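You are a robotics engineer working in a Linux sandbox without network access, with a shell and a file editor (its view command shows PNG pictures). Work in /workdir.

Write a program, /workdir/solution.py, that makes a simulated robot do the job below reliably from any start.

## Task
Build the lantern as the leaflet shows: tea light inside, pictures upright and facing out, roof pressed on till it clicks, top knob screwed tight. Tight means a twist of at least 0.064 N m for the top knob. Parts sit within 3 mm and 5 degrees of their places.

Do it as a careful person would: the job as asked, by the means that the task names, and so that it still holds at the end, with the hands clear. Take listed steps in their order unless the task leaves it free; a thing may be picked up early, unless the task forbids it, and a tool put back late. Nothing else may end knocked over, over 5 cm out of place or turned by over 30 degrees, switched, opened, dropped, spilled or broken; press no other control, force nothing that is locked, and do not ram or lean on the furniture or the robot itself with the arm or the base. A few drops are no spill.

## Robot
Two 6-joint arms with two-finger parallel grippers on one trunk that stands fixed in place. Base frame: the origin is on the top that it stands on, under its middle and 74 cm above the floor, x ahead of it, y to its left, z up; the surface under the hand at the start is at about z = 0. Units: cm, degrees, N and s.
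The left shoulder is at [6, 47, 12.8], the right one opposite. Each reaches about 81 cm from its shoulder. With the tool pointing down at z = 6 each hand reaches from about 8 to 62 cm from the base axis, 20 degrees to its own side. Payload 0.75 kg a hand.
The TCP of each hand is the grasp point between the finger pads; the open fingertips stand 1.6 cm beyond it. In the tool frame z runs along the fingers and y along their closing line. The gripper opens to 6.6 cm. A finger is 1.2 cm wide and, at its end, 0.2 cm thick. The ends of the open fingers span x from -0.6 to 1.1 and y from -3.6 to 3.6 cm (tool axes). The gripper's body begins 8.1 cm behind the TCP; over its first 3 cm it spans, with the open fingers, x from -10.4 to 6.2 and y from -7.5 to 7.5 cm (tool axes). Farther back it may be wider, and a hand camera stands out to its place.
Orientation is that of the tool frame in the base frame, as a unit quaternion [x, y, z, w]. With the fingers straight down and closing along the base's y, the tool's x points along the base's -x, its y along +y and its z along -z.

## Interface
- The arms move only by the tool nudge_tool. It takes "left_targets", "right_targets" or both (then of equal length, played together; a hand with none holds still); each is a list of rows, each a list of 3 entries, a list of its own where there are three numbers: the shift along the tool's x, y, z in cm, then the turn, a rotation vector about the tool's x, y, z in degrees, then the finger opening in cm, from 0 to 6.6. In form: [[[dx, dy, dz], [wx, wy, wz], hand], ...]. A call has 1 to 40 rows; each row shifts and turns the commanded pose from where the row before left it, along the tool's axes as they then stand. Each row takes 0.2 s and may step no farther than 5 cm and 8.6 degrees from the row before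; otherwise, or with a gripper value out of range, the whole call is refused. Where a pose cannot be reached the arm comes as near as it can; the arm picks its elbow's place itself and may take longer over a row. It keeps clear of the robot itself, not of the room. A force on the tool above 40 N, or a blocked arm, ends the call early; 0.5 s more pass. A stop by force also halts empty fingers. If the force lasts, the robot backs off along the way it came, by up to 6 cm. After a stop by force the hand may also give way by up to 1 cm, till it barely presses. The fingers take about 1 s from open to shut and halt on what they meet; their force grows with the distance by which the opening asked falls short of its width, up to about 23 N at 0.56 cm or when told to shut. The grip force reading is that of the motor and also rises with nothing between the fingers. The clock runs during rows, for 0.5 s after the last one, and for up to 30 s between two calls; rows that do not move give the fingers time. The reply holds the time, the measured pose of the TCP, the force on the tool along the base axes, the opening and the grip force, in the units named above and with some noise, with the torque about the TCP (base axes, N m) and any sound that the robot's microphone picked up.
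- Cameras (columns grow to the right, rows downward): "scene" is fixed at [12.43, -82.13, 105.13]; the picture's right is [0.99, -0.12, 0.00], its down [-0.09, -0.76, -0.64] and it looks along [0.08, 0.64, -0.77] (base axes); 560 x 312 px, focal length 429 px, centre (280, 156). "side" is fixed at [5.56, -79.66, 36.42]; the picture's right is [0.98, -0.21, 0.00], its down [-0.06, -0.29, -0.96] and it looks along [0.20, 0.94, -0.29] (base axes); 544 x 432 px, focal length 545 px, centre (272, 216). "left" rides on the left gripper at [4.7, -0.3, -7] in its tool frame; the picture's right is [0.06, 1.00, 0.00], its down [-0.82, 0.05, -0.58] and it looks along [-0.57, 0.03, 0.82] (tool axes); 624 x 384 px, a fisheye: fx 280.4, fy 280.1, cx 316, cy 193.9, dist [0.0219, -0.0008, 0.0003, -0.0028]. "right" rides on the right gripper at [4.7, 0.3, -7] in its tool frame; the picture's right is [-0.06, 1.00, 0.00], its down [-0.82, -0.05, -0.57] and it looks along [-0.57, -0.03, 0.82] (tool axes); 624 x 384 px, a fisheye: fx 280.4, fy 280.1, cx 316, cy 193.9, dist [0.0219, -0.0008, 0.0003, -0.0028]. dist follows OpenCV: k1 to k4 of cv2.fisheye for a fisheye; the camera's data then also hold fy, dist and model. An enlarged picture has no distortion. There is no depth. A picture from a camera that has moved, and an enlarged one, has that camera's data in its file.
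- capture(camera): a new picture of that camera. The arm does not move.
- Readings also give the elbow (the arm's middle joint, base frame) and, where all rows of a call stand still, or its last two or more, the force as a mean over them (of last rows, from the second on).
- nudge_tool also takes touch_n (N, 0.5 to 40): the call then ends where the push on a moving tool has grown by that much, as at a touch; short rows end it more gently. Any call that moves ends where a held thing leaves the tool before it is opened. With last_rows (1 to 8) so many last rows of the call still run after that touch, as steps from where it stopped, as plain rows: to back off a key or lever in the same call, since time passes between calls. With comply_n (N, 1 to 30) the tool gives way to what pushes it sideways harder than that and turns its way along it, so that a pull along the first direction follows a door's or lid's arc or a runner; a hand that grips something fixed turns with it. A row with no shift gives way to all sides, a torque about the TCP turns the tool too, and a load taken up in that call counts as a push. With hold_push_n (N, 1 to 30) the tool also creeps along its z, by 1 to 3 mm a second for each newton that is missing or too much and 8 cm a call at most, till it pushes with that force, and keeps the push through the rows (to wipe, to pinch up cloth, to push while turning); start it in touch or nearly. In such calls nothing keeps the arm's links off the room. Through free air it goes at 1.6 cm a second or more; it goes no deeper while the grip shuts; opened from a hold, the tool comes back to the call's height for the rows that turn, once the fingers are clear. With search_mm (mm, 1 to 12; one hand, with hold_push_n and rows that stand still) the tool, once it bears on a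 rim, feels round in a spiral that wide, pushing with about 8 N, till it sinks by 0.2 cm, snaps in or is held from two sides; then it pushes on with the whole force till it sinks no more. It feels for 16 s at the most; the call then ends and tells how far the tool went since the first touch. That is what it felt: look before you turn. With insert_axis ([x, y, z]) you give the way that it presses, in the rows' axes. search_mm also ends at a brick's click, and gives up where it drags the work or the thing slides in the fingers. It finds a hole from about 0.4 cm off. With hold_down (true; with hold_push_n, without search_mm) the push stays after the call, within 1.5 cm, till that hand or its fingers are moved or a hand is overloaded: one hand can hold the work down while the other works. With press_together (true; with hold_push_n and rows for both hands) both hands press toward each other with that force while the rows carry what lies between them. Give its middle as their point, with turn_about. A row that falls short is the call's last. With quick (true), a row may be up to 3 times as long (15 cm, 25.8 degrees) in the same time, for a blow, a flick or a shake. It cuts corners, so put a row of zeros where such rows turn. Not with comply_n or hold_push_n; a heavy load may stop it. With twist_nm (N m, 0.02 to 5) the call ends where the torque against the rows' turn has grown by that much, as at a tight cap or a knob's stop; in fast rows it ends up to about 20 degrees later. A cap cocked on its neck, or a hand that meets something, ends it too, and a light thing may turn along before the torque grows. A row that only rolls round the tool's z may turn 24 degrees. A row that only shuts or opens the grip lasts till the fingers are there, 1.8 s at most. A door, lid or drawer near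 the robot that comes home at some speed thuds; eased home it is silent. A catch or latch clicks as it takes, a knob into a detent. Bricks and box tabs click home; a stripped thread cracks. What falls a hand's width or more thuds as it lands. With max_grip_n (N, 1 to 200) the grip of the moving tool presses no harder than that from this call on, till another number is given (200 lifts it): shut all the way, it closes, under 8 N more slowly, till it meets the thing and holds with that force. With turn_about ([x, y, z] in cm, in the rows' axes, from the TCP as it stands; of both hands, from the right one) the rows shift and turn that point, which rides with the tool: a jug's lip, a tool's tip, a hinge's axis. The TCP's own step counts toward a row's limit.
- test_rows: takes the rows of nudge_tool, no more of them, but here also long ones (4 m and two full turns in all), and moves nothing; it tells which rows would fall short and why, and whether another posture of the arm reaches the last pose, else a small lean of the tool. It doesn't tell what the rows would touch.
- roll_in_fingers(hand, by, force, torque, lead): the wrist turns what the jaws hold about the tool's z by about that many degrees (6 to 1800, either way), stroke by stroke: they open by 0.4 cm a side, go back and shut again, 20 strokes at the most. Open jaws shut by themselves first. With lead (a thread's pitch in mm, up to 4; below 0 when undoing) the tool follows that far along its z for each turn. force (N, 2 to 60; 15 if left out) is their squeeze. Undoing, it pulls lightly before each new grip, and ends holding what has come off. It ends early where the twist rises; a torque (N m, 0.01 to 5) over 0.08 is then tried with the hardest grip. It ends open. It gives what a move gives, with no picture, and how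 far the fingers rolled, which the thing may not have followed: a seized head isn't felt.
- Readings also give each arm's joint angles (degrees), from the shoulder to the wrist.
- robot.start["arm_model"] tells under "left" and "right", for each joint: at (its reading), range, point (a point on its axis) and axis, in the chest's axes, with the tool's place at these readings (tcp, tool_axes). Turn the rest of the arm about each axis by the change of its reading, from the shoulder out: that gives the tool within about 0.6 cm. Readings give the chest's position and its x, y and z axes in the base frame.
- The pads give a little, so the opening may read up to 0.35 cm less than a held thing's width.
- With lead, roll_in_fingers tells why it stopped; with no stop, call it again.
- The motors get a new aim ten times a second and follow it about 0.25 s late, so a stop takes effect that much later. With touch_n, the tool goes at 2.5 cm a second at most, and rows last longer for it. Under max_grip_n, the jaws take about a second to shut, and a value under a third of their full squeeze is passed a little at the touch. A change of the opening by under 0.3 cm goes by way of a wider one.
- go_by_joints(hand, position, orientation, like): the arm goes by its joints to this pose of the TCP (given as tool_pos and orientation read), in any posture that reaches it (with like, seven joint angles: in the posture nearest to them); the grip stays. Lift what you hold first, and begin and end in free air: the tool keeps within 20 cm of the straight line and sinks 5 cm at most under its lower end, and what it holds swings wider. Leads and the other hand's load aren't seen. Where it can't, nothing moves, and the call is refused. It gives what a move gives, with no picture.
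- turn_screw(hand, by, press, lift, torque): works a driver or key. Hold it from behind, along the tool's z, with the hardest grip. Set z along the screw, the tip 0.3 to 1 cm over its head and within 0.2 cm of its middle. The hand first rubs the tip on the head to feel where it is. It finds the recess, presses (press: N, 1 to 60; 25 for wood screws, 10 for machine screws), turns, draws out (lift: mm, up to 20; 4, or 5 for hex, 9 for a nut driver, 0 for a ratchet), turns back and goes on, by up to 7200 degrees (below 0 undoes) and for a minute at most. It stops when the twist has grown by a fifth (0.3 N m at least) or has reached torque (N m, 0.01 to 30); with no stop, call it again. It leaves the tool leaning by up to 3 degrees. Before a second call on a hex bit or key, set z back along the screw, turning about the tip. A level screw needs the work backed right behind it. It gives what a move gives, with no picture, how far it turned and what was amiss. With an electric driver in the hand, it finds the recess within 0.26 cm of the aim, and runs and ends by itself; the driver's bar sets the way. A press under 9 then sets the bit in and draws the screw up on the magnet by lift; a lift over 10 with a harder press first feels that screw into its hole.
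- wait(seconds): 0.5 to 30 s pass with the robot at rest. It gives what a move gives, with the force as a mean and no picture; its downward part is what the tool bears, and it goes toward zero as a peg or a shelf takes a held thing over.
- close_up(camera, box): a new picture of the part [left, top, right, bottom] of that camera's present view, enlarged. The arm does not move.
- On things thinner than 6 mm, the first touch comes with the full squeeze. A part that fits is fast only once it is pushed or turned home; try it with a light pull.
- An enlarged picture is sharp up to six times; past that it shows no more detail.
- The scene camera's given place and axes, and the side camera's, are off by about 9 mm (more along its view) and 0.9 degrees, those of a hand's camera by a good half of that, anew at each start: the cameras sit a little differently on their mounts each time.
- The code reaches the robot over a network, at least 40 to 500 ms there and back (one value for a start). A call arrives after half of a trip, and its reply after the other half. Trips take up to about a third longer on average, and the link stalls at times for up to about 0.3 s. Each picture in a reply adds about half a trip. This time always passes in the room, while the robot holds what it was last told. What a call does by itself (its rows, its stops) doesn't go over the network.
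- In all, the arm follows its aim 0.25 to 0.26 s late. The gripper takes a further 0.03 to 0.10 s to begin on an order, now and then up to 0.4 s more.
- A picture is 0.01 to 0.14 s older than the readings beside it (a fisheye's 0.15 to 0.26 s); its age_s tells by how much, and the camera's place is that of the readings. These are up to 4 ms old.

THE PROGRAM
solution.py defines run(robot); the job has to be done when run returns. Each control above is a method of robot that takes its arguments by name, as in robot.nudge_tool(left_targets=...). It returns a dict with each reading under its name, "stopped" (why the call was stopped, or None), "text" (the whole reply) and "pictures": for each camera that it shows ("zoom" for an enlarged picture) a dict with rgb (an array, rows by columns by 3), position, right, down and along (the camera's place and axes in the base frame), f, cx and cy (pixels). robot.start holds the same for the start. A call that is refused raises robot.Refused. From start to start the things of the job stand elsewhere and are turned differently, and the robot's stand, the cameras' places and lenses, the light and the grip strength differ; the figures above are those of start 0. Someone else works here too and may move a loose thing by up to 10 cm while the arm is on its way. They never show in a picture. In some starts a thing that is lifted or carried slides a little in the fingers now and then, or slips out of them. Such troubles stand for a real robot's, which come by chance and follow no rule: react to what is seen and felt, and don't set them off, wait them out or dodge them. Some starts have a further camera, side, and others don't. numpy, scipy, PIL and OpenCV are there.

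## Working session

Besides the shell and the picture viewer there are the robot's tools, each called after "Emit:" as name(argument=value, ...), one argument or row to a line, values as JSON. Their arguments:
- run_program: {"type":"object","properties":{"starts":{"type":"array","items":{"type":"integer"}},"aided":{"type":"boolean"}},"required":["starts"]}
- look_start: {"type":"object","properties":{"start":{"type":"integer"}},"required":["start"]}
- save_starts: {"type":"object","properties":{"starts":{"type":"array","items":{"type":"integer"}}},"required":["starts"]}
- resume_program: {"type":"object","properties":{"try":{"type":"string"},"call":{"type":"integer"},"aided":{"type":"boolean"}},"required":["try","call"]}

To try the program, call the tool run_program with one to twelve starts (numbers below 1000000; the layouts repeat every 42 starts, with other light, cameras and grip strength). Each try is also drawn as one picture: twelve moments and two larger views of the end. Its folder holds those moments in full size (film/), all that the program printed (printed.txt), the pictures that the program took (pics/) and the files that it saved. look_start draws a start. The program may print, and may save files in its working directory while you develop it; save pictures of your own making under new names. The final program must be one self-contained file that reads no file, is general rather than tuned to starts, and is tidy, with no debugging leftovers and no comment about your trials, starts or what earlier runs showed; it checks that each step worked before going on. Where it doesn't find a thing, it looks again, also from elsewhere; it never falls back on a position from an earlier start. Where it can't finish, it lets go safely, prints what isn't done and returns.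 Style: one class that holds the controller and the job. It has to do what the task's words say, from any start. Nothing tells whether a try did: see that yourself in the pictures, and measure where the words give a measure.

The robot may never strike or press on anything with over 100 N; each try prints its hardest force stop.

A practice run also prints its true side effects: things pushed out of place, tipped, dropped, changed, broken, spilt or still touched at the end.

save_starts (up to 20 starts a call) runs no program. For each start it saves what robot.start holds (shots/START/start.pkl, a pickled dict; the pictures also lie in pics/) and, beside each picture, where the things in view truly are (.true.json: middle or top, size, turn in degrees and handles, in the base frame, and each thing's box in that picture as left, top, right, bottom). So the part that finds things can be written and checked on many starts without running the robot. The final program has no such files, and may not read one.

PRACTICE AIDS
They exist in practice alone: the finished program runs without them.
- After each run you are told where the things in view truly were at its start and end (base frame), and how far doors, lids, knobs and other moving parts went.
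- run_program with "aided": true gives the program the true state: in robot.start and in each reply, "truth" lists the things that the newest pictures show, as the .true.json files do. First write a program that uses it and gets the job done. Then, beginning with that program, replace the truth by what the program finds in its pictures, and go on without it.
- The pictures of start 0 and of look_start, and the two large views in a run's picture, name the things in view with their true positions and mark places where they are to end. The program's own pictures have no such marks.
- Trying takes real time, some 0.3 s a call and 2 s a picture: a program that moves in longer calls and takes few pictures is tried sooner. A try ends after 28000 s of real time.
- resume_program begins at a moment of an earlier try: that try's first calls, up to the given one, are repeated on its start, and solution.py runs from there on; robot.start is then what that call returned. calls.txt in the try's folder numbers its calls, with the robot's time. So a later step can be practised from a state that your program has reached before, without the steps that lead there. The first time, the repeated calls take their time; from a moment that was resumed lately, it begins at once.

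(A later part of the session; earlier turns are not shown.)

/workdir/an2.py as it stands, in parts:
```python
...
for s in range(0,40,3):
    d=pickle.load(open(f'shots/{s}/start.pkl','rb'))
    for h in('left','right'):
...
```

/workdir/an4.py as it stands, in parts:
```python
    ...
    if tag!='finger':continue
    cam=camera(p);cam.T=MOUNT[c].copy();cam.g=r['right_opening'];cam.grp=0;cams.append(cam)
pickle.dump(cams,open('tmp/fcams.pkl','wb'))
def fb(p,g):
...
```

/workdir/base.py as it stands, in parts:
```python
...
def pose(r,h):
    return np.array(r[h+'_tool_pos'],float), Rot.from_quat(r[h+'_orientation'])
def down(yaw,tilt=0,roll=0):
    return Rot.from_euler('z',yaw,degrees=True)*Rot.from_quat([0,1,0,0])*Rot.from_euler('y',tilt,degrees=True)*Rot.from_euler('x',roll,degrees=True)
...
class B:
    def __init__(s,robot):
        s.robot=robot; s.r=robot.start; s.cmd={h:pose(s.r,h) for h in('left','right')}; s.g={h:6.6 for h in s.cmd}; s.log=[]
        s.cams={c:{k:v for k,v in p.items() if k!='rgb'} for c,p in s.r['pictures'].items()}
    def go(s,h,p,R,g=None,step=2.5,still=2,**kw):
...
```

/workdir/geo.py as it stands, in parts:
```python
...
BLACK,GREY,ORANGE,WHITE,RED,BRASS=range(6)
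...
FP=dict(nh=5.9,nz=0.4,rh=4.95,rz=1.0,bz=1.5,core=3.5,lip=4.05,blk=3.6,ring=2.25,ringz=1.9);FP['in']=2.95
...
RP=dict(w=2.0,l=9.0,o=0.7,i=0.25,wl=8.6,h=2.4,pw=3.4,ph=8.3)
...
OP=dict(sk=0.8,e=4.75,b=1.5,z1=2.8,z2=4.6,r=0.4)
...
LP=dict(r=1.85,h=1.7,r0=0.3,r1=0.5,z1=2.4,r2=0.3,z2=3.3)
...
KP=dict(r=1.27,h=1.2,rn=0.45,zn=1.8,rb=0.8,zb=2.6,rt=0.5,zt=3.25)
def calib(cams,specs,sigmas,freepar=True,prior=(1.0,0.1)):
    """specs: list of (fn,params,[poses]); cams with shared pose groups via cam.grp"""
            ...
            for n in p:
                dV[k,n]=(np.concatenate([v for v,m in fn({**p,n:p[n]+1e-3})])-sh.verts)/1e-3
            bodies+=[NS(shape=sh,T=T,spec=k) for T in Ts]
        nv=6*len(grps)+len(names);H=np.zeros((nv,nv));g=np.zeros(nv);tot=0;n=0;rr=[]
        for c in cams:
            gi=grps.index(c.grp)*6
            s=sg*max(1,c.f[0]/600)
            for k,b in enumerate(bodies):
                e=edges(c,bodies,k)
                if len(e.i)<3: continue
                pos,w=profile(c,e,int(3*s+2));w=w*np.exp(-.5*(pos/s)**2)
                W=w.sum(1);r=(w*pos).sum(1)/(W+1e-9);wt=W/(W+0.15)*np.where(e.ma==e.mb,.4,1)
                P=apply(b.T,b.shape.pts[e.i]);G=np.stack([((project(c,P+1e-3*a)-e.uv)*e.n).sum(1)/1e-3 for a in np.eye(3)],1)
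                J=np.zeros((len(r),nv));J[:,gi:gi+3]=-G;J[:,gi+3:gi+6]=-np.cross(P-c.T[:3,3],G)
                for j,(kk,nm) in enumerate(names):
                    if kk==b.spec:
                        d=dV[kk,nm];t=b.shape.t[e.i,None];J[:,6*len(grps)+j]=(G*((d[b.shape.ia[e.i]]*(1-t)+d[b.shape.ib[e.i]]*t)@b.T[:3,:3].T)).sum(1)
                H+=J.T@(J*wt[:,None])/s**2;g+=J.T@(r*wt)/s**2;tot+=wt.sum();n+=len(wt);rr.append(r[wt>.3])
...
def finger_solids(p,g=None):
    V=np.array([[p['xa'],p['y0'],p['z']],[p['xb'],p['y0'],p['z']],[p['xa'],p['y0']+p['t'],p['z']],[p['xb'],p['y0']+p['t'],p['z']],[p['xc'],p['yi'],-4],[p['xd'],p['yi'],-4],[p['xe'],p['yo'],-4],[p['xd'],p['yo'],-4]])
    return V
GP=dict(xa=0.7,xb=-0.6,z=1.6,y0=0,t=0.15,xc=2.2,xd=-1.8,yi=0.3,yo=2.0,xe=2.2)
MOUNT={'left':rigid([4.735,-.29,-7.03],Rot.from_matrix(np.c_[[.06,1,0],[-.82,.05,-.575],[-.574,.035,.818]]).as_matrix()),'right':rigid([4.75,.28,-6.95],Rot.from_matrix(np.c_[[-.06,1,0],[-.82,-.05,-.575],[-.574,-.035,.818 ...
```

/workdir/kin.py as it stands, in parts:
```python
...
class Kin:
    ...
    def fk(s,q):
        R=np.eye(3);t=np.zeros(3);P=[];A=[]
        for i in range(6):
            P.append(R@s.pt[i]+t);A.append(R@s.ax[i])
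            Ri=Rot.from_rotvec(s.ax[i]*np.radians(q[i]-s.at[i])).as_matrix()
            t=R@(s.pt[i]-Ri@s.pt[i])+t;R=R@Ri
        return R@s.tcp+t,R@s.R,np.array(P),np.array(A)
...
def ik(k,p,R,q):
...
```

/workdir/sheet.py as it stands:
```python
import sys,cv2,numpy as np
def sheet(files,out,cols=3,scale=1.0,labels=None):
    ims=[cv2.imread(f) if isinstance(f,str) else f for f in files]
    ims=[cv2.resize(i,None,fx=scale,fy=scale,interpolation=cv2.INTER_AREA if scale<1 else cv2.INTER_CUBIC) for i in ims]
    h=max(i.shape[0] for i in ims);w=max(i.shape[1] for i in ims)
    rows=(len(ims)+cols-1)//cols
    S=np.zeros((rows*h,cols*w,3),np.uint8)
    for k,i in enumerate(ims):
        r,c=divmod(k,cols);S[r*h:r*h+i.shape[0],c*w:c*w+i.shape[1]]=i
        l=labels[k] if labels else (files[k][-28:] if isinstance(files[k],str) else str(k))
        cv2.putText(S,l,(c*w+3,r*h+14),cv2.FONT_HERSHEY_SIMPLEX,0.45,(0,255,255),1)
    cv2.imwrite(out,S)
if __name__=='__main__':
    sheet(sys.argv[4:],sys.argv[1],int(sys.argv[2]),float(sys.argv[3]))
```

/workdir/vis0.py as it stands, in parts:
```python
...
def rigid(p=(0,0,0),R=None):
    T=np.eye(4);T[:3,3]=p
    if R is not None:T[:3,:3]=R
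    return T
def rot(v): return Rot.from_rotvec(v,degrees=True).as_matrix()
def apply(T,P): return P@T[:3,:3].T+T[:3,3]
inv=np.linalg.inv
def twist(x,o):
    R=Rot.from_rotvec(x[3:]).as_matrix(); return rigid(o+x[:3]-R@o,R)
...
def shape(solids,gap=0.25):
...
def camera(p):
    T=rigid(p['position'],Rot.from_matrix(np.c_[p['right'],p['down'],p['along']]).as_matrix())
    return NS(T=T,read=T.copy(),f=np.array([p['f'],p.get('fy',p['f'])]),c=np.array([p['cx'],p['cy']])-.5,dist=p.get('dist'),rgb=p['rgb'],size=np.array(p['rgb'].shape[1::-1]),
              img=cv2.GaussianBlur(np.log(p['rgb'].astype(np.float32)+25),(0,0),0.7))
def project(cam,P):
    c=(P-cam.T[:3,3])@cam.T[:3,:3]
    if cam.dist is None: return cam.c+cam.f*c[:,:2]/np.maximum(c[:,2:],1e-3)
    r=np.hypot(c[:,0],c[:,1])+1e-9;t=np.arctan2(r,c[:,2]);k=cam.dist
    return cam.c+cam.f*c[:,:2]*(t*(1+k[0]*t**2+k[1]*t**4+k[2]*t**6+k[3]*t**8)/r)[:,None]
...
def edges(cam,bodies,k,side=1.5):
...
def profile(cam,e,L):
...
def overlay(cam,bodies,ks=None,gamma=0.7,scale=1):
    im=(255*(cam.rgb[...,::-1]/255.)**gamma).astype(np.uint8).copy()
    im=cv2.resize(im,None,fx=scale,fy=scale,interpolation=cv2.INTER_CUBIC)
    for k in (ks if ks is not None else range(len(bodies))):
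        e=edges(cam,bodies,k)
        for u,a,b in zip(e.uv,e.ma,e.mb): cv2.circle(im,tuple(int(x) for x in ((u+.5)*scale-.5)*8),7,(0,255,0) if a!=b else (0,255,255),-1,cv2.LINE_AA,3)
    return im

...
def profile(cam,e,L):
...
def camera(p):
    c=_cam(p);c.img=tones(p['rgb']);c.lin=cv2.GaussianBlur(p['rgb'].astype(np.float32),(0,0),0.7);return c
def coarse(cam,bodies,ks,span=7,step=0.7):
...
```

View /workdir/tmp/a.png

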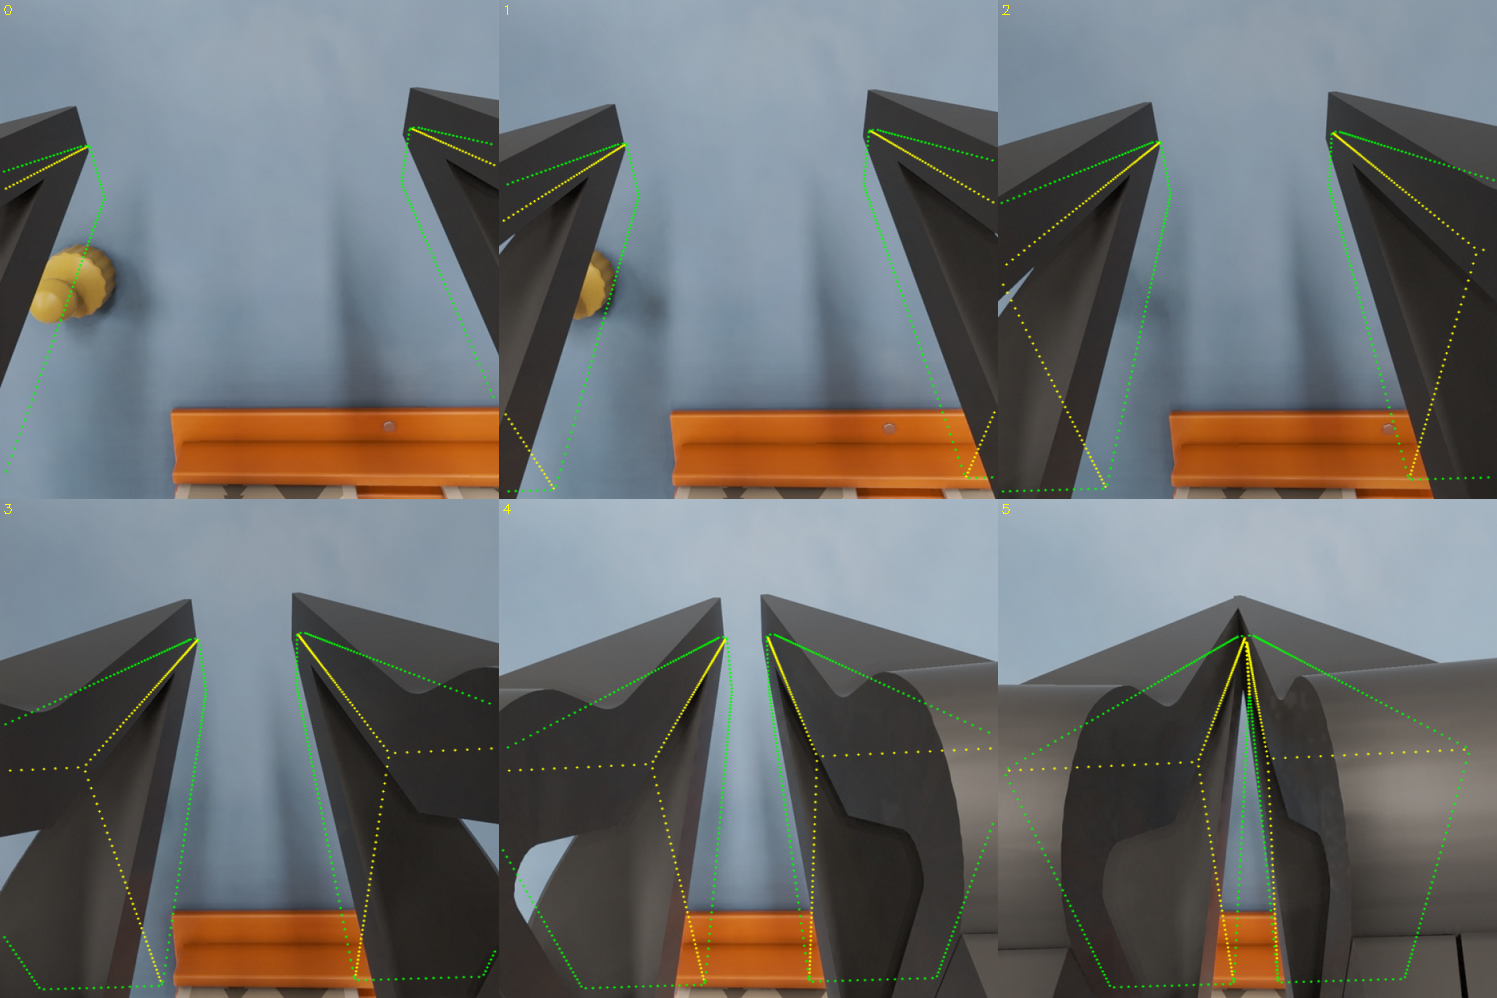

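```bash
cd /workdir; cat > an5.py <<'E'
import pickle
from geo import *
from sheet import sheet
np.set_printoptions(suppress=True,linewidth=220,precision=2)
cams=pickle.load(open('tmp/fcams.pkl','rb'))
for c in cams:c.name='right'
M={'left':[],'right':[]}
for s in range(40):
    d=pickle.load(open(f'shots/{s}/start.pkl','rb'))
    for h in M:
        c=camera(d['pictures'][h]);M[h].append(inv(rigid(d[h+'_tool_pos'],Rot.from_quat(d[h+'_orientation']).as_matrix()))@c.T)
        if s<25 and (s,h)!=(0,'right'): c.g=d[h+'_opening'];c.grp=len(cams);c.name=h;cams.append(c)
for h in M:
    MOUNT[h]=rigid(np.mean([m[:3,3] for m in M[h]],0),Rot.from_matrix([m[:3,:3] for m in M[h]]).mean().as_matrix());print(h,MOUNT[h][:3,3],Rot.from_matrix(MOUNT[h][:3,:3]).as_rotvec(degrees=True), np.std([m[:3,3] for m in M[h]],0))
GP.update(xa=1.1,xb=-0.1,xc=2.3,xd=-1.5,xe=2.5,yo=2.2,yi=0.4)
def fb(p,g,gap=0.15):
    V=finger_solids(p);return [NS(shape=shape([(V*[1,s,1],BLACK)],gap),T=rigid([0,s*g/2,0]),s=s) for s in(1,-1)]
def sil(c,B,k):
    e=edges(c,B,k);m=(e.ma!=e.mb)&(B[k].shape.pts[e.i,2]>(-2 if c.g>1.5 else -0.5))
    return NS(**{a:b[m] for a,b in vars(e).items()})
for c in cams:
    c.T=MOUNT[c.name].copy()
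    if c.grp==0: c.T[0,3]-=0.3;continue
    B=fb(GP,c.g,0.3);P=[];N=[]
    for k in(0,1):
        e=sil(c,B,k);P.append(apply(B[k].T,B[k].shape.pts[e.i]));N.append(e.n*np.where(e.ma==BLACK,1,-1)[:,None])
    P=np.concatenate(P);N=np.concatenate(N);g=np.arange(-1,1.01,.1);C=np.array([[x,y,z] for x in g for y in g for z in g[::2]])
    uv=project(c,(P[None]-C[:,None]).reshape(-1,3)).reshape(len(C),-1,2);Lm=cv2.GaussianBlur(c.img[...,0],(0,0),1.5)
    def at(u): u=np.clip(u.round().astype(int),0,c.size-1);return Lm[u[...,1],u[...,0]]
    sc=np.clip(at(uv+2*N)-at(uv-2*N),-.3,.6).mean(1);c.T[:3,3]+=C[sc.argmax()]
names=[n for n in GP if n not in('xc',)];grps=sorted({c.grp for c in cams})
for sg in(5,5,4,3,2,2,1.5,1,1,.7,.7,.7):
    nv=6*len(grps)+len(names);H=np.zeros((nv,nv));g=np.zeros(nv);rr=[]
    dV={n:(finger_solids({**GP,n:GP[n]+1e-3})-finger_solids(GP))/1e-3 for n in names}
    B=fb(GP,0)
    for c in cams:
        gi=grps.index(c.grp)*6;s=sg*max(1,c.f[0]/400)
        for b in B:b.T=rigid([0,b.s*c.g/2,0])
        for k,b in enumerate(B):
            e=sil(c,B,k)
            if len(e.i)<3: continue
            pos,w=profile(c,e,int(3*s+2));w=w*np.exp(-.5*(pos/s)**2);W=w.sum(1);r=(w*pos).sum(1)/(W+1e-9);wt=W/(W+0.05)
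            P=apply(b.T,b.shape.pts[e.i]);G=np.stack([((project(c,P+1e-3*a)-e.uv)*e.n).sum(1)/1e-3 for a in np.eye(3)],1)
            J=np.zeros((len(r),nv));J[:,gi:gi+3]=-G;J[:,gi+3:gi+6]=-np.cross(P-c.T[:3,3],G);t=b.shape.t[e.i,None]
            for j,nm in enumerate(names):
                d=dV[nm]*[1,b.s,1];J[:,6*len(grps)+j]=(G*(d[b.shape.ia[e.i]]*(1-t)+d[b.shape.ib[e.i]]*t)).sum(1)
            H+=J.T@(J*wt[:,None])/s**2;g+=J.T@(r*wt)/s**2;rr.append(r[wt>.3])
    X=[]
    for j,gr in enumerate(grps):
        c=[c for c in cams if c.grp==gr][0];x0=np.r_[c.T[:3,3]-MOUNT[c.name][:3,3],Rot.from_matrix(c.T[:3,:3]@MOUNT[c.name][:3,:3].T).as_rotvec()]
        W=np.diag([1/.3**2]*3+[1/np.radians(.4)**2]*3)*3;H[6*j:6*j+6,6*j:6*j+6]+=W;g[6*j:6*j+6]-=W@x0;X.append(np.r_[x0[:3],np.degrees(x0[3:])])
    H[6*len(grps):,6*len(grps):]+=np.eye(len(names))*10
    x=np.linalg.solve(H,g)
    for c in cams: gi=grps.index(c.grp)*6;c.T=twist(x[gi:gi+6],c.T[:3,3])@c.T
    for j,nm in enumerate(names):GP[nm]+=x[6*len(grps)+j]
    print(sg,np.concatenate(rr).std().round(2),len(np.concatenate(rr)),{k:round(float(v),2) for k,v in GP.items()})
X=np.array(X);print(X[:12]);print(X.mean(0),X.std(0))
sheet([overlay(c,fb(GP,c.g)) for c in [cams[1],cams[7],cams[11],cams[0],cams[8],cams[10]]+cams[12:15]],'tmp/a.png',3,0.7)
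E
python3 an5.py
```

```text
left [ 4.73 -0.29 -7.02] [-28.08 -26.42  83.61] [0.03 0.02 0.03]
right [ 4.73  0.28 -6.95] [-26.84 -28.52  90.24] [0.07 0.07 0.02]
5 2.53 7179 {'xa': 0.91, 'xb': -0.13, 'z': 1.47, 'y0': -0.03, 't': 0.08, 'xc': 2.3, 'xd': -2.01, 'yi': 0.47, 'yo': 2.4, 'xe': 2.08}
5 1.27 7226 {'xa': 0.91, 'xb': -0.11, 'z': 1.47, 'y0': -0.04, 't': 0.03, 'xc': 2.3, 'xd': -2.1, 'yi': 0.5, 'yo': 2.54, 'xe': 2.01}
4 1.14 7542 {'xa': 0.9, 'xb': -0.13, 'z': 1.47, 'y0': -0.04, 't': 0.01, 'xc': 2.3, 'xd': -2.14, 'yi': 0.51, 'yo': 2.63, 'xe': 1.96}
3 0.89 7697 {'xa': 0.86, 'xb': -0.17, 'z': 1.48, 'y0': -0.03, 't': 0.0, 'xc': 2.3, 'xd': -2.17, 'yi': 0.51, 'yo': 2.6, 'xe': 1.92}
2 0.68 7894 {'xa': 0.8, 'xb': -0.23, 'z': 1.48, 'y0': -0.03, 't': 0.01, 'xc': 2.3, 'xd': -2.2, 'yi': 0.51, 'yo': 2.52, 'xe': 1.87}
2 0.59 8283 {'xa': 0.78, 'xb': -0.26, 'z': 1.48, 'y0': -0.03, 't': -0.0, 'xc': 2.3, 'xd': -2.25, 'yi': 0.52, 'yo': 2.48, 'xe': 1.86}
1.5 0.56 8476 {'xa': 0.75, 'xb': -0.28, 'z': 1.49, 'y0': -0.04, 't': 0.01, 'xc': 2.3, 'xd': -2.28, 'yi': 0.54, 'yo': 2.46, 'xe': 1.84}
1 0.56 8566 {'xa': 0.73, 'xb': -0.3, 'z': 1.5, 'y0': -0.02, 't': -0.01, 'xc': 2.3, 'xd': -2.31, 'yi': 0.55, 'yo': 2.43, 'xe': 1.84}
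1 0.53 8718 {'xa': 0.72, 'xb': -0.32, 'z': 1.5, 'y0': -0.03, 't': 0.01, 'xc': 2.3, 'xd': -2.34, 'yi': 0.56, 'yo': 2.5, 'xe': 1.8}
0.7 0.52 8727 {'xa': 0.71, 'xb': -0.33, 'z': 1.5, 'y0': -0.02, 't': -0.01, 'xc': 2.3, 'xd': -2.35, 'yi': 0.56, 'yo': 2.52, 'xe': 1.79}
0.7 0.52 8763 {'xa': 0.7, 'xb': -0.33, 'z': 1.5, 'y0': -0.03, 't': 0.01, 'xc': 2.3, 'xd': -2.35, 'yi': 0.56, 'yo': 2.5, 'xe': 1.79}
0.7 0.52 8816 {'xa': 0.7, 'xb': -0.34, 'z': 1.5, 'y0': -0.01, 't': -0.01, 'xc': 2.3, 'xd': -2.36, 'yi': 0.56, 'yo': 2.45, 'xe': 1.79}
[[-0.83  0.08 -0.17 -0.03  0.04 -0.07]
 [-0.47 -0.01  0.52 -0.01  0.21  0.15]
 [ 0.04  0.15 -1.18 -0.56 -0.01  0.17]
 [-0.31 -0.59  0.19  0.32  0.34 -0.02]
 [-0.02 -0.35 -0.07  0.19  0.02 -0.5 ]
 [-0.22 -0.54 -0.57  0.05  0.2   0.08]
 [-0.33  0.38  0.43 -0.39 -0.24  0.25]
 [-0.42  0.2  -0.38  0.25  0.04 -0.21]
 [-0.56  0.27  0.3  -0.06  0.23 -0.18]
 [-0.53 -0.6  -0.04  0.42  0.12  0.26]
 [-0.32 -0.14  0.32  0.14  0.39 -0.39]
 [-1.02 -0.12  0.85  0.13 -0.73  0.34]]
[-0.2   0.03 -0.06 -0.02 -0.01  0.07] [0.39 0.35 0.49 0.22 0.31 0.32]
```

View /workdir/tmp/a.png

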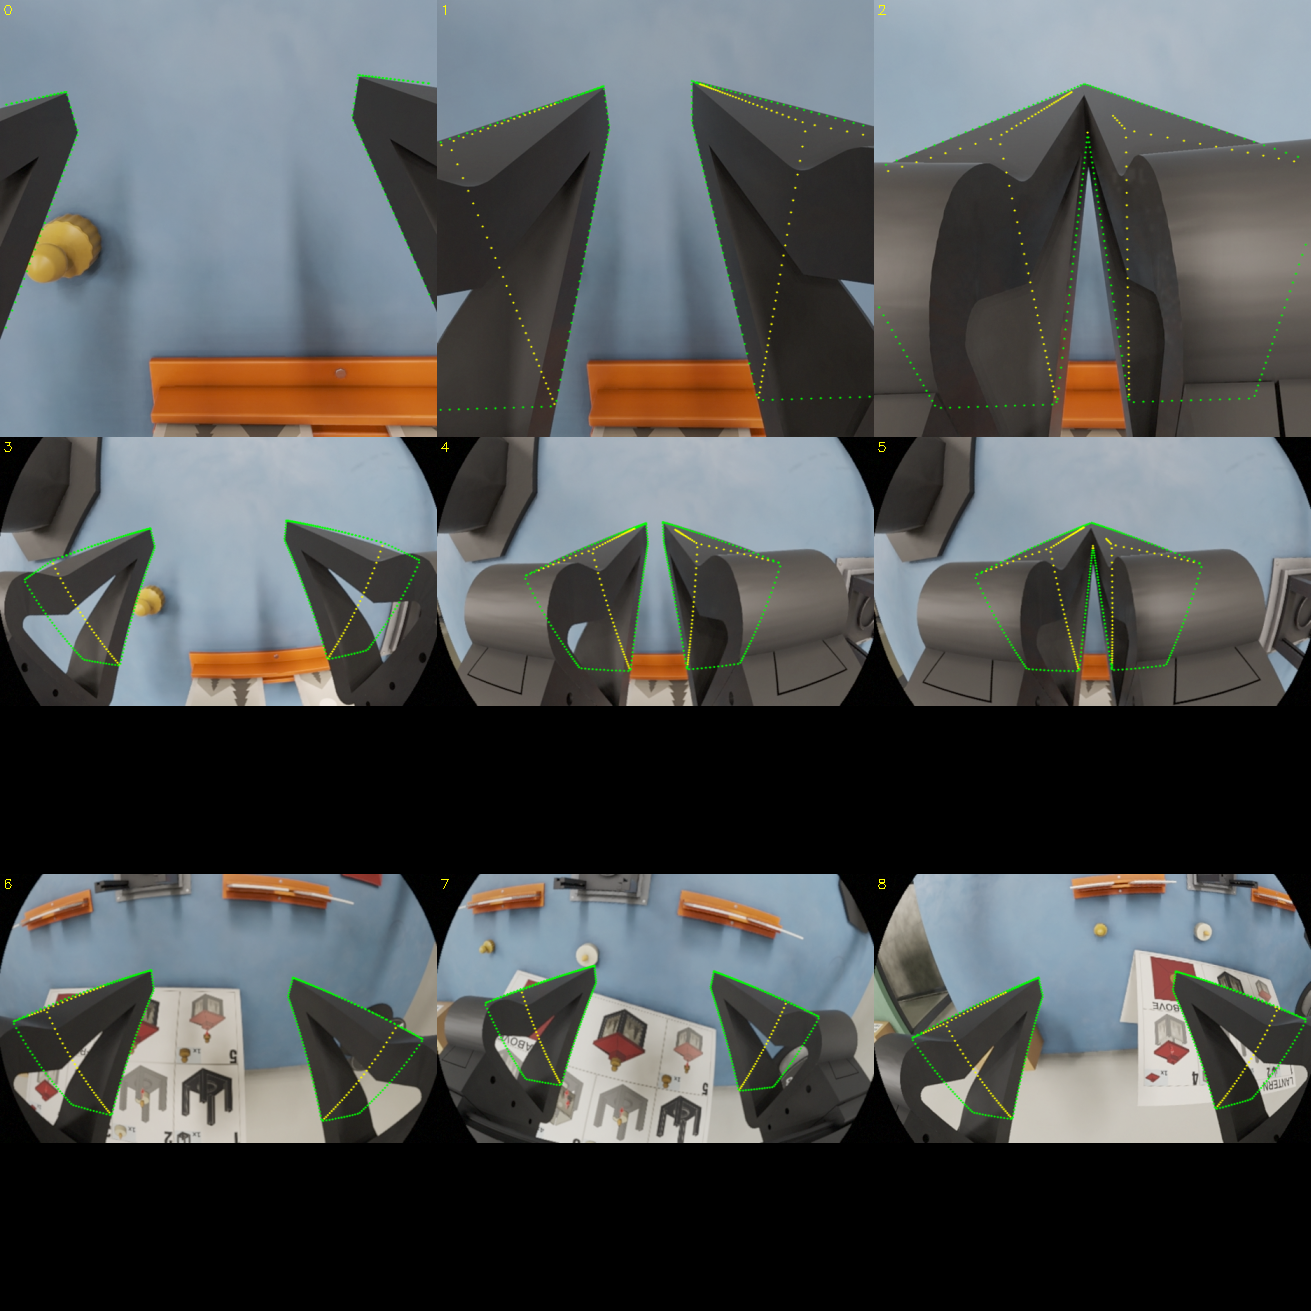

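```bash
cd /workdir; cat >> geo.py <<'E'
GP.update(xa=0.88,xb=-0.16,z=1.56,y0=-0.02,t=0.03,xc=2.0,xd=-2.18,yi=0.56,yo=2.48,xe=1.97)
MOUNT={'left':rigid([4.73,-.29,-7.02],rot([-28.08,-26.42,83.61])),'right':rigid([4.73,.28,-6.95],rot([-26.84,-28.52,90.24]))}
FMASK=[shape([(np.array([[1.5,-.35,2],[-.8,-.35,2],[1.5,.5,2],[-.8,.5,2],[3,-.2,-4],[-3,0,-4],[3.2,3.5,-4],[-3,3.5,-4],[3,-.2,-6],[-3,0,-6],[3.2,3.5,-6],[-3,3.5,-6]])*[1,s,1],-2)],5) for s in(1,-1)]
def masks(cam):
    T=cam.T@inv(MOUNT[cam.name]);return [NS(shape=sh,T=T@rigid([0,s*cam.g/2,0])) for s,sh in zip((1,-1),FMASK)]
E
python3 - <<'E'
import re
s=open('/workdir/geo.py').read()
s=s.replace("e=edges(c,bodies,k)\n                if len","e=edges(c,bodies+masks(c),k);e=NS(**{a:v[(e.ma!=-2)&(e.mb!=-2)] for a,v in vars(e).items()})\n                if len")
open('/workdir/geo.py','w').write(s)
E
cat > an3.py <<'E'
import pickle,time
from geo import *
from sheet import sheet
np.set_printoptions(suppress=True,linewidth=220,precision=2)
log=pickle.load(open('runs/006_start0/log.pkl','rb'))+pickle.load(open('runs/008_start0/log.pkl','rb'))
cams=[];g=-1
for tag,c,p,r,r2 in log:
    if 'box' not in p: g+=1
    if tag not in('frame','post','rack','roof','light','knob'):continue
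    cam=camera(p);cam.grp=g;cam.tag=tag;cam.name=c;cam.r=r;cam.g=r[c+'_opening'];cams.append(cam)
specs=[(frame_solids,FP,[rigid([24.5,0,0])]),(rack_solids,RP,[rigid([29.5,20,0]),rigid([29.5,-20,0])]),(roof_solids,OP,[rigid([19.6,35.7,0],rot([0,0,-87]))]),(light_solids,LP,[rigid([20.2,13.3,0])]),(knob_solids,KP,[rigid([21.4,-32,0])])]
bodies=[NS(shape=shape(fn(p)),T=T) for fn,p,Ts in specs for T in Ts]
for c in cams:
    if c.dist is not None:
        t=time.time();v=coarse(c,bodies+masks(c),range(len(bodies)));T=c.T;print(c.tag,round(v,2),time.time()-t)
    c.T=T.copy()
calib([c for c in cams if c.dist is not None],specs,[5,5,4,4,3,3,2,2],False)
for c in cams:
    if c.dist is not None:T=c.T
    c.T=T.copy()
bodies=calib(cams,specs,[3,3,3,2,2,2,2,1.5,1.5,1,1,1])
for fn,p,Ts in specs:print({k:round(float(v),3) for k,v in p.items()})
pickle.dump((cams,specs),open('tmp/cams.pkl','wb'))
sel=[c for c in cams if c.dist is None]
sheet([overlay(c,bodies+masks(c),range(6)) for c in sel[::2][:12]],'tmp/a.png',4,0.65)
E
time python3 an3.py
```

```text
frame 0.44 0.3251328468322754
frame 0.51 0.2613990306854248
frame 0.53 0.2311999797821045
frame 0.45 0.2329084873199463
frame 0.61 0.22647714614868164
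frame 0.46 0.23661208152770996
rack 0.49 0.2453136444091797
rack 0.42 0.23891711235046387
rack 0.38 0.24769330024719238
knob 0.48 0.20567750930786133
knob 0.35 0.2843203544616699
knob 0.54 0.24988245964050293
rack 0.62 0.2477414608001709
rack 0.62 0.2451012134552002
frame 0.64 0.23984885215759277
frame 0.57 0.24245381355285645
roof 0.45 0.22433090209960938
roof 0.38 0.2460803985595703
roof 0.46 0.20210766792297363
light 0.45 0.2946906089782715
light 0.52 0.24970006942749023
inl 0.57 rms 1.03
inl 0.53 rms 0.66
{'nh': 6.185, 'nz': 0.383, 'rh': 4.972, 'rz': 1.144, 'bz': 1.766, 'core': 3.465, 'lip': 4.043, 'blk': 3.623, 'ring': 2.269, 'ringz': 1.824, 'in': 3.039}
{'w': 1.979, 'l': 8.933, 'o': 0.699, 'i': 0.163, 'wl': 8.548, 'h': 2.105, 'pw': 3.386, 'ph': 8.292}
{'sk': 0.905, 'e': 4.739, 'b': 1.478, 'z1': 2.79, 'z2': 4.496, 'r': 0.36}
{'r': 1.847, 'h': 1.757, 'r0': 0.267, 'r1': 0.53, 'z1': 2.541, 'r2': 0.336, 'z2': 3.322}
{'r': 1.292, 'h': 1.108, 'rn': 0.448, 'zn': 1.785, 'rb': 0.812, 'zb': 2.45, 'rt': 0.6, 'zt': 3.021}
real	0m50.200s
user	1m36.132s
sys	0m1.016s
```

View /workdir/tmp/a.png

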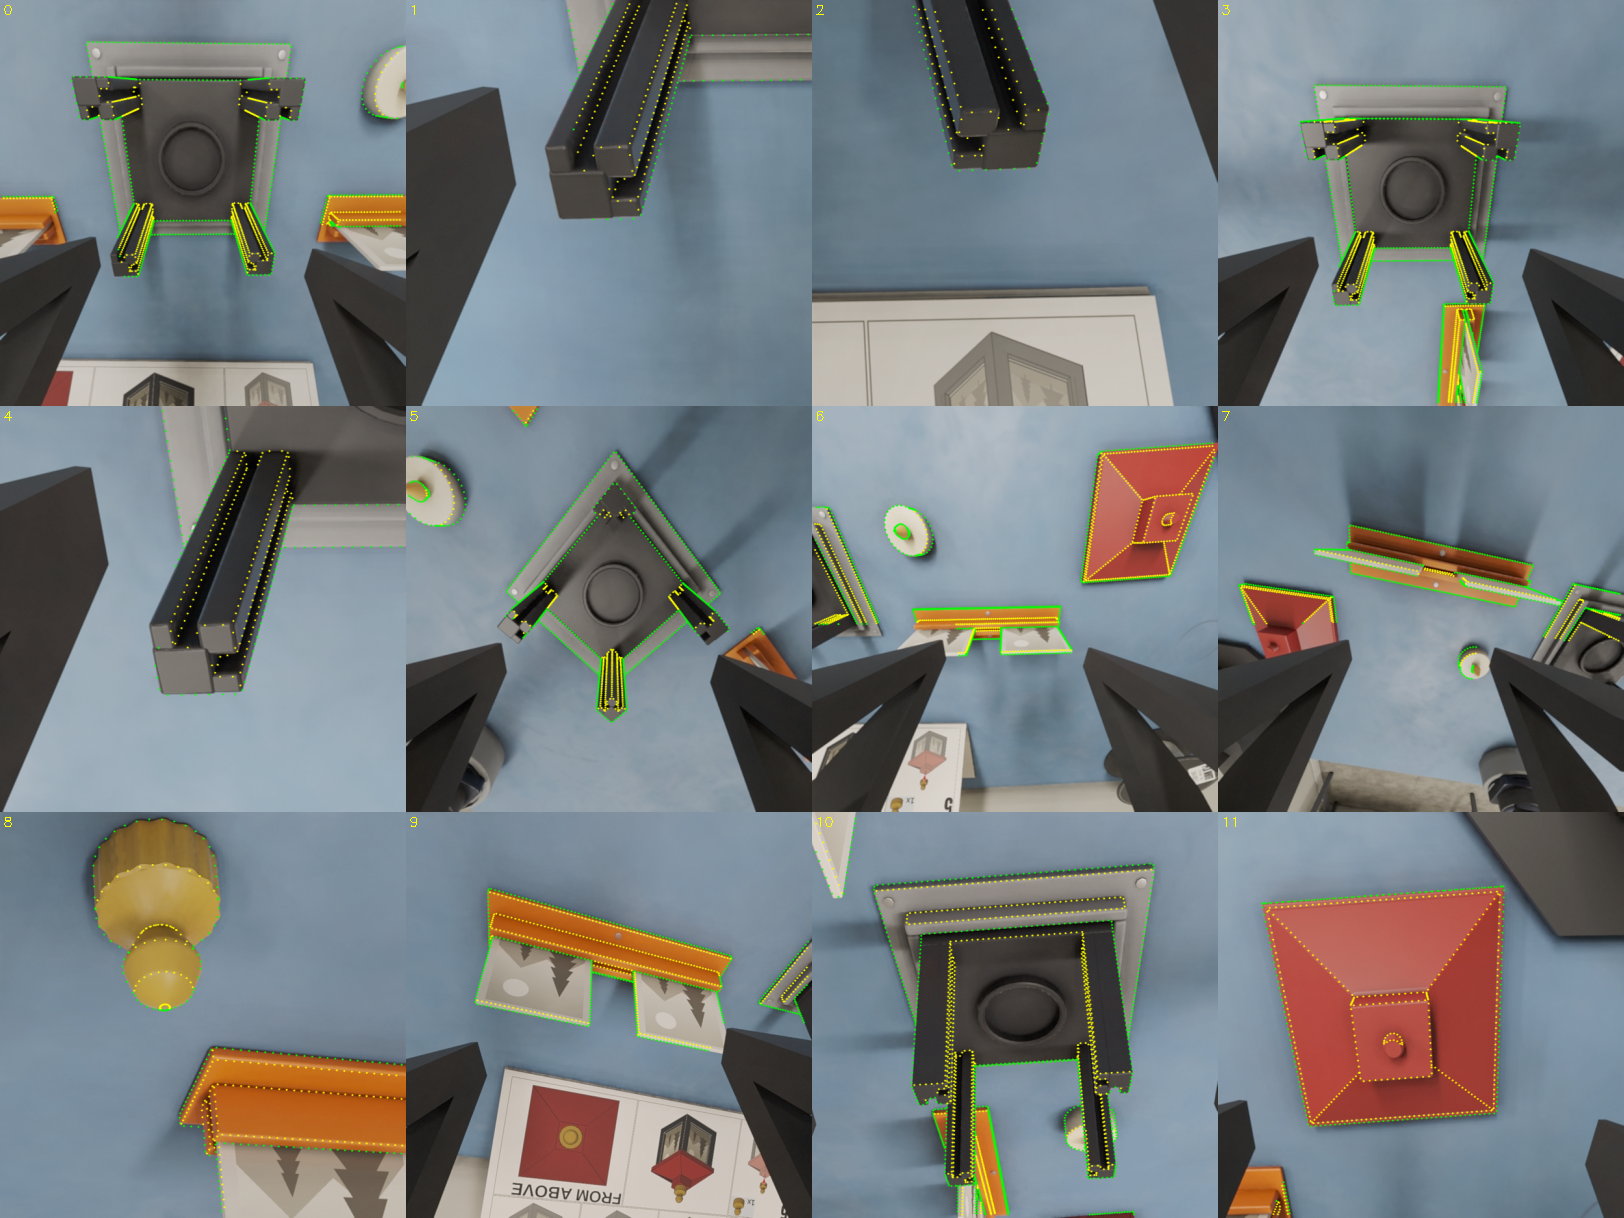

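```bash
cd /workdir; cat > an6.py <<'E'
import pickle,time
from geo import *
from kin import *
from sheet import sheet
from scipy.optimize import least_squares
np.set_printoptions(suppress=True,linewidth=220,precision=2)
cams,specs=pickle.load(open('tmp/cams.pkl','rb'))
d=pickle.load(open('shots/0/start.pkl','rb'))
for h,mo in(('left',[-0.27,0,0.58]),('right',[-0.63,.08,-.11])):
    k=Kin(d['arm_model'][h],np.array(d['chest position']))
    D=[]
    for c in cams:
        if c.dist is None or c.name!=h:continue
        rd=c.read@inv(MOUNT[h]);q=ik(k,rd[:3,3],rd[:3,:3],np.array(c.r[h+'_joint angles'])[[0,1,3,4,5,6]])
        M=MOUNT[h].copy();M[:3,3]+=mo;tr=c.T@inv(M)
        qt=ik(k,tr[:3,3],tr[:3,:3],q)
        print(h,c.tag.ljust(6),rd[:3,3],'dp',tr[:3,3]-rd[:3,3],'dr',Rot.from_matrix(tr[:3,:3]@rd[:3,:3].T).as_rotvec(degrees=True),'q',q.round(0),'dq',qt-q)
        D.append((q,c.T))
    def res(x):
        M=twist(x[6:12]*[1,1,1,.01745,.01745,.01745],MOUNT[h][:3,3])@MOUNT[h];out=[]
        for q,T in D:
            p,R,P,A=k.fk(q);g=np.array([0,0,-1.])
            lever=np.array([A[i]@np.cross(p-8*R[:,2]-P[i],g) for i in range(6)])/30
            p,R,P,A=k.fk(q+x[:6]+x[12:18]*lever);E=rigid(p,R)@M
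            out.append(np.r_[T[:3,3]-E[:3,3],Rot.from_matrix(T[:3,:3]@E[:3,:3].T).as_rotvec(degrees=True)*.3])
        return np.r_[np.ravel(out)/.1,x[:6]/3,x[6:9]/.5,x[9:12]/.4,x[12:]/3]
    s=least_squares(res,np.zeros(18));print(s.x.reshape(3,6));print((res(s.x)[:-18].reshape(-1,6)*.1/[1,1,1,.3,.3,.3]))
E
time python3 an6.py
```

```text
left frame  [24.54 -0.08 16.68] dp [0.41 0.4  0.26] dr [ 1.92 -1.4  -3.12] q [69. 31. 57. -0. 92. 68.] dq [ 0.2   0.57 -1.43 -2.03  2.08 -3.06]
left frame  [21.56 -0.01 12.65] dp [0.42 0.34 0.29] dr [ 1.79 -1.56 -3.45] q [72. 30. 66. -0. 85. 72.] dq [ 0.28  0.42 -1.2  -2.14  1.94 -3.  ]
left frame  [24.28  0.1  16.21] dp [0.46 0.41 0.26] dr [ 2.41 -1.15 -3.17] q [ 69.  30.  59.  -0.  91. -21.] dq [ 0.12  1.05 -2.22 -1.99  2.94 -3.17]
left frame  [24.31  0.02 16.16] dp [0.43 0.42 0.25] dr [ 2.07 -1.22 -3.19] q [69. 31. 58. -0. 91. 23.] dq [ 0.13  0.7  -1.62 -1.92  2.34 -3.17]
left frame  [24.35  0.06 17.84] dp [0.52 0.44 0.25] dr [ 2.53 -1.25 -2.9 ] q [ 69.  31.  55.  -0.  95. -67.] dq [ 0.11  1.22 -2.5  -2.15  3.12 -3.05]
left frame  [24.41 -0.01 17.62] dp [0.43 0.33 0.27] dr [ 2.08 -1.66 -2.99] q [ 69.  31.  54.  -0.  95. 114.] dq [ 0.34  0.88 -1.97 -2.37  2.36 -2.91]
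left rack   [25.01 22.07 17.85] dp [0.57 0.5  0.14] dr [ 2.31 -0.62 -3.78] q [ 53.  -8. 108.   0.  80.  53.] dq [-0.12  0.77 -1.07 -1.99  1.7  -3.57]
left rack   [29.19 20.26 16.22] dp [0.51 0.49 0.02] dr [ 2.72 -0.26 -3.85] q [ 49.   0. 103.   0.  77. -41.] dq [ 0.    1.1  -1.33 -2.06  2.06 -3.44]
left rack   [25.97 19.99 15.94] dp [0.59 0.5  0.1 ] dr [ 2.85 -0.74 -3.94] q [  54.   -3.  106.   -0.   77. -116.] dq [ 0.09  1.   -1.31 -2.42  2.09 -3.33]
left roof   [18.37 35.61 16.51] dp [0.56 0.75 0.12] dr [ 2.37 -0.08 -3.68] q [ 41. -35. 133.   2.  83.  40.] dq [-0.78  0.98 -0.79 -2.03  1.33 -4.17]
left roof   [12.47 38.06 14.08] dp [ 1.23 -0.    0.57] dr [ 1.23 -2.28 -1.96] q [110. -63. 153. -27.  90.  94.] dq [-6.   -0.34 -0.49 -1.63 -1.39 -8.29]
left roof   [14.65 31.05 14.44] dp [1.1  0.14 0.63] dr [ 1.97 -1.16 -3.52] q [ 82. -23. 133. -18.  86. 130.] dq [-0.9   0.13 -0.73 -2.54  0.98 -4.3 ]
left light  [20.3  14.45 10.73] dp [0.57 0.35 0.15] dr [ 2.43 -1.   -4.15] q [ 66.   3. 110.   1.  65. -24.] dq [-0.03  0.84 -1.38 -2.02  2.34 -3.4 ]
left light  [17.09 21.93 12.58] dp [ 0.34  0.15 -0.11] dr [ 2.8  -1.82 -4.21] q [ 64. -32. 145.   5.  35.  -9.] dq [-0.89  1.17 -1.23  0.03  2.05 -5.78]
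[[ 0.22  0.93 -1.82 -2.32  2.3  -3.03]
 [-0.31  0.04  0.88  0.37  0.24  0.05]
 [ 0.   -0.37  0.36 -1.67  1.13  0.  ]]
[[-0.06 -0.15  0.08  0.31  0.02  0.03]
 [-0.13 -0.1   0.09  0.3  -0.09  0.03]
 [ 0.01 -0.1   0.09  0.19  0.17  0.01]
 [-0.04 -0.1   0.08  0.17  0.04 -0.02]
 [ 0.1  -0.1   0.06  0.14  0.33  0.14]
 [-0.02 -0.28  0.06  0.56  0.06  0.08]
 [ 0.08 -0.02 -0.01  0.18  0.03 -0.11]
 [ 0.1  -0.01 -0.12 -0.06  0.17 -0.1 ]
 [ 0.16  0.02 -0.07  0.02  0.38 -0.14]
 [ 0.17  0.09 -0.11  0.1  -0.07 -0.07]
 [ 0.29  0.05 -0.18 -0.35  0.82  0.05]
 [ 0.21  0.11  0.06 -0.12  0.4  -0.22]
 [ 0.03  0.1   0.07  0.06  0.08  0.04]
 [ 0.06  0.14 -0.01 -0.39  0.37 -0.11]]
right knob   [ 21.07 -31.78  10.07] dp [ 0.49 -0.17 -0.03] dr [-2.07 -2.23 -0.44] q [ 47. -23. 138.  -3.  63.  49.] dq [ 1.61  0.6  -0.24 -3.49 -0.07  3.55]
right knob   [ 14.05 -34.54  10.45] dp [0.85 0.8  0.4 ] dr [ 2.61 -2.25 -0.35] q [110. -50. 160. -38.  75. 103.] dq [-1.52  0.55  0.32 -3.67 -2.08  1.65]
right knob   [ 20.99 -37.1    9.96] dp [-0.27 -0.29 -0.58] dr [-3.12  1.68 -0.02] q [   2.  -34.  150.   31.   66. -102.] dq [ 2.51  0.87 -0.27 -3.26 -0.68  4.14]
right rack   [ 20.21 -23.31  19.26] dp [0.75 0.3  0.25] dr [-0.29 -2.01 -1.59] q [ 72. -25. 125. -20.  68.  57.] dq [ 0.38  1.19 -0.87 -2.63  0.2   2.55]
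right rack   [ 25.92 -29.22  18.9 ] dp [ 0.27 -0.12 -0.35] dr [-2.87  0.01 -1.26] q [ 32. -29. 128.  15.  64. -43.] dq [ 1.87  1.18 -0.79 -3.66  0.32  4.03]
right frame  [ 24.16 -15.84  20.5 ] dp [ 0.07  0.02 -0.45] dr [-2.89 -0.34 -0.76] q [ 48. -15. 116.  25.  56. -52.] dq [ 1.46  1.03 -1.1  -3.76  0.82  3.82]
right frame  [21.34 -8.19 20.6 ] dp [ 0.42  0.13 -0.2 ] dr [-1.47 -1.72 -1.53] q [68. -0. 96.  0. 67. -2.] dq [ 0.83  1.02 -0.97 -2.96  0.77  2.77]
[[ 1.11  0.47  0.68 -3.19  0.65  3.06]
 [-0.69  0.08  0.27 -0.05  0.35  0.05]
 [-0.   -0.07 -1.38 -0.45  1.63 -0.  ]]
[[-0.17  0.12  0.12 -0.02 -0.67  0.26]
 [ 0.12 -0.07 -0.24  0.04 -0.13  0.21]
 [ 0.02  0.06  0.06 -0.06 -0.03 -0.04]
 [ 0.02  0.13  0.02 -0.15  0.26 -0.11]
 [-0.02  0.12  0.02 -0.18  0.11 -0.16]
 [ 0.03 -0.07  0.07 -0.35  0.08 -0.19]
 [ 0.12 -0.01  0.   -0.09  0.12  0.02]]
real	0m1.596s
user	0m1.495s
sys	0m0.278s
```

```bash
cd /workdir; cp base.py solution.py; cat >> solution.py <<'E'
def run(robot):
    b=B(robot)
    b.go('right',[30,-40,27],down(0))
    p=np.array([24.5,3,19.]); t=np.array([44,18.5,0]);t/=np.linalg.norm(t)
    b.go('left',p-t*2,down(0));b.go('left',p,down(0))
    def seq(tag,step,n,still):
        nonlocal p
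        out=[]
        for i in range(n):
            p=p+step
            rows=[[list(down(0).inv().apply(step)),[0,0,0],6.6]]+[[[0,0,0],[0,0,0],6.6]]*still
            r=robot.nudge_tool(left_targets=rows); e=np.array(r['left_tool_pos'])-p
            out.append((e@t,e@[t[1],-t[0],0],e[2]))
        out=np.array(out);print(tag)
        for k in range(3):print('  ',' '.join('%3d'%round(x*100) for x in out[:,k]))
    seq('tan .02',t*.02,30,0)
    seq('zero',t*0,15,0)
    seq('tan .05',t*.05,30,0)
    seq('tan .1',t*.1,20,0)
    seq('down .05',np.array([0,0,-.05]),40,0)
    seq('down .1',np.array([0,0,-.1]),20,0)
    seq('down .02',np.array([0,0,-.02]),30,0)
    seq('tan -.03',t*-.03,30,0)
E
```

```text
(no output)
```

Emit:
run_program(
  starts=[0],
)

```text
start 0: the program ran to its end; ended at 168 s after 218 calls; force stops 0; side effects: none; picture: runs/009_start0/film.png
truly, at the start (base frame, cm): electric tea light middle [20.2, 13.3, 2.0], turned -21.0 degrees; picture panel middle [29.5, 25.0, 4.4], turned -90.0 degrees; picture panel middle [29.5, 15.0, 4.4], turned -90.0 degrees; picture panel middle [29.5, -15.0, 4.4], turned -90.0 degrees; picture panel middle [29.5, -25.0, 4.4], turned -90.0 degrees; lantern roof middle [19.6, 35.7, 2.8], turned -87.0 degrees; top knob middle [21.4, -32.0, 1.7], turned -175.0 degrees; lantern frame middle [24.5, 0.0, 5.1], turned -90.0 degrees; leaflet middle [56.3, -7.1, 13.3], turned -93.0 degrees
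truly, at the end (base frame, cm): electric tea light middle [20.2, 13.3, 2.0], turned -21.0 degrees; picture panel middle [29.5, 25.0, 4.4], turned -90.0 degrees; picture panel middle [29.5, 15.0, 4.4], turned -90.0 degrees; picture panel middle [29.5, -15.0, 4.4], turned -90.0 degrees; picture panel middle [29.5, -25.0, 4.4], turned -90.0 degrees; lantern roof middle [19.6, 35.7, 2.8], turned -87.0 degrees; top knob middle [21.4, -32.0, 1.7], turned -175.0 degrees; lantern frame middle [24.5, 0.0, 5.1], turned -90.0 degrees; leaflet middle [56.3, -7.1, 13.3], turned -93.0 degrees; stock carton middle [61.5, -54.0, 5.5], turned -85.0 degrees
 1   1  -1   0   0   0  -1   1   0   0
    -1  -2  -3  -9 -10 -27 -28 -28 -27 -27 -27 -26 -25 -25 -26 -26 -24 -24 -24 -24 -24 -24 -26 -25 -24 -23 -23 -21 -21 -21
zero
   -10 -10 -10 -10  -9  -9  -9  -9  -8  -7  -7  -7  -7  -6  -6
     0  -1  -1  -1   0  -1  -1  -1  -1  -2  -2  -2  -2  -1  -2
   -21 -21 -21 -21 -21 -21 -20 -20 -20 -20 -20 -19 -19 -19 -19
tan .05
   -11 -16 -16  -8 -13 -13 -10  -9 -15  -4  -9  -6  -5  -9 -14  -1  -5   4   4  -1   4   6   2   3  -2  -6   3   2  11   6
    -2  -2  -3  -4  -4  -3  -3  -4  -5  -5  -5  -4  -5  -6  -6  -5  -4  -6  -6  -6  -6  -5  -5  -4  -4  -4  -4  -4  -5  -5
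   -19 -18 -18 -19 -19 -18 -17 -17 -17 -16 -15 -15 -15 -16 -16 -13 -13 -15 -15 -15 -12 -13 -12 -11 -10 -10  -8  -8  -9  -9
tan .1
    14   4  15   6  10   7   5  11   9  -1   0   5  -5   1   6   5  -5   5   6   7
    -6  -6  -7  -7  -9  -6  -8 -10 -11 -11 -11 -10 -10 -10 -11 -15 -14 -11  -9 -10
    -9  -9  -4  -3  -5  -4  -3  -4  -4  -4  -2  -2  -3  -1  -2   0   0   9  11  11
down .05
     7   7   7   8   7   7  12  12  12  12   8   8   9   8   8  10   9   9   9  13  13  14  14  13  13  13  13  14  13  14  11  11  12  12  12  14  13  13  13  13
   -10 -10 -10  -9  -7  -6  -9  -9  -7  -7  -1  -1  -1   1   2   2  -7  -8  -9  -8  -8  -6  -6  -5  -2  -3  -7  -6  -3  -3  -6  -6  -8  -8  -9  -6  -7  -8  -8  -8
    16  20  25  29  28  32  17  20  24  28  32  36  37  42  42  30   8   9  13  12  15  17  23  27  21  25  20  24  28  28  17  21   4   7  11   4   1   4   9  13
down .1
    14  14  16  16  14  14  15  15  16  16  16  14  15  18  18  17  17  17  18  18
    -5  -5  -4  -5  -7  -3  -4   2  -2   1   1   4   6   4   6   4   4   6   0  -1
    23  17  15  23  21  18  27  36  32  27  35  37  45  35  42  33  42  50  31  39
down .02
    20  20  20  20  18  18  17  17  17  17  17  17  17  18  18  18  17  17  17  18  18  18  18  17  17  18  18  17  17  18
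    -3   1   0   0  -2  -2  -1  -4  -5  -5  -5  -5  -5  -3  -3   1  -2  -2  -3  -9  -9  -9  -7  -8  -8 -11 -11 -10 -10  -9
    31  32  32  32  32  32  33  25  25  26  27  28  30  31  32  30  30  31  31  18  19  20  21  22  23  22  24  25  27  28
tan -.03
    21  24  26  29  32  35  33  27  30  32  35  34  33  32  32  34  33  36  32  34  32  21  24  19  22  20  22  25  26  23
    -9 -10  -8  -9  -9  -9  -9  -7  -7  -7  -7  -6  -5  -4  -7  -8  -8  -8  -7  -8  -8  -6  -6  -6  -6  -6  -6  -7 -12 -12
    27  26  15  13  12  12  11   8   8   8   8   7   8   7   5   4   3   3   4   3   0  -3  -3   0   0  -1  -1  -2  -9  -9
```

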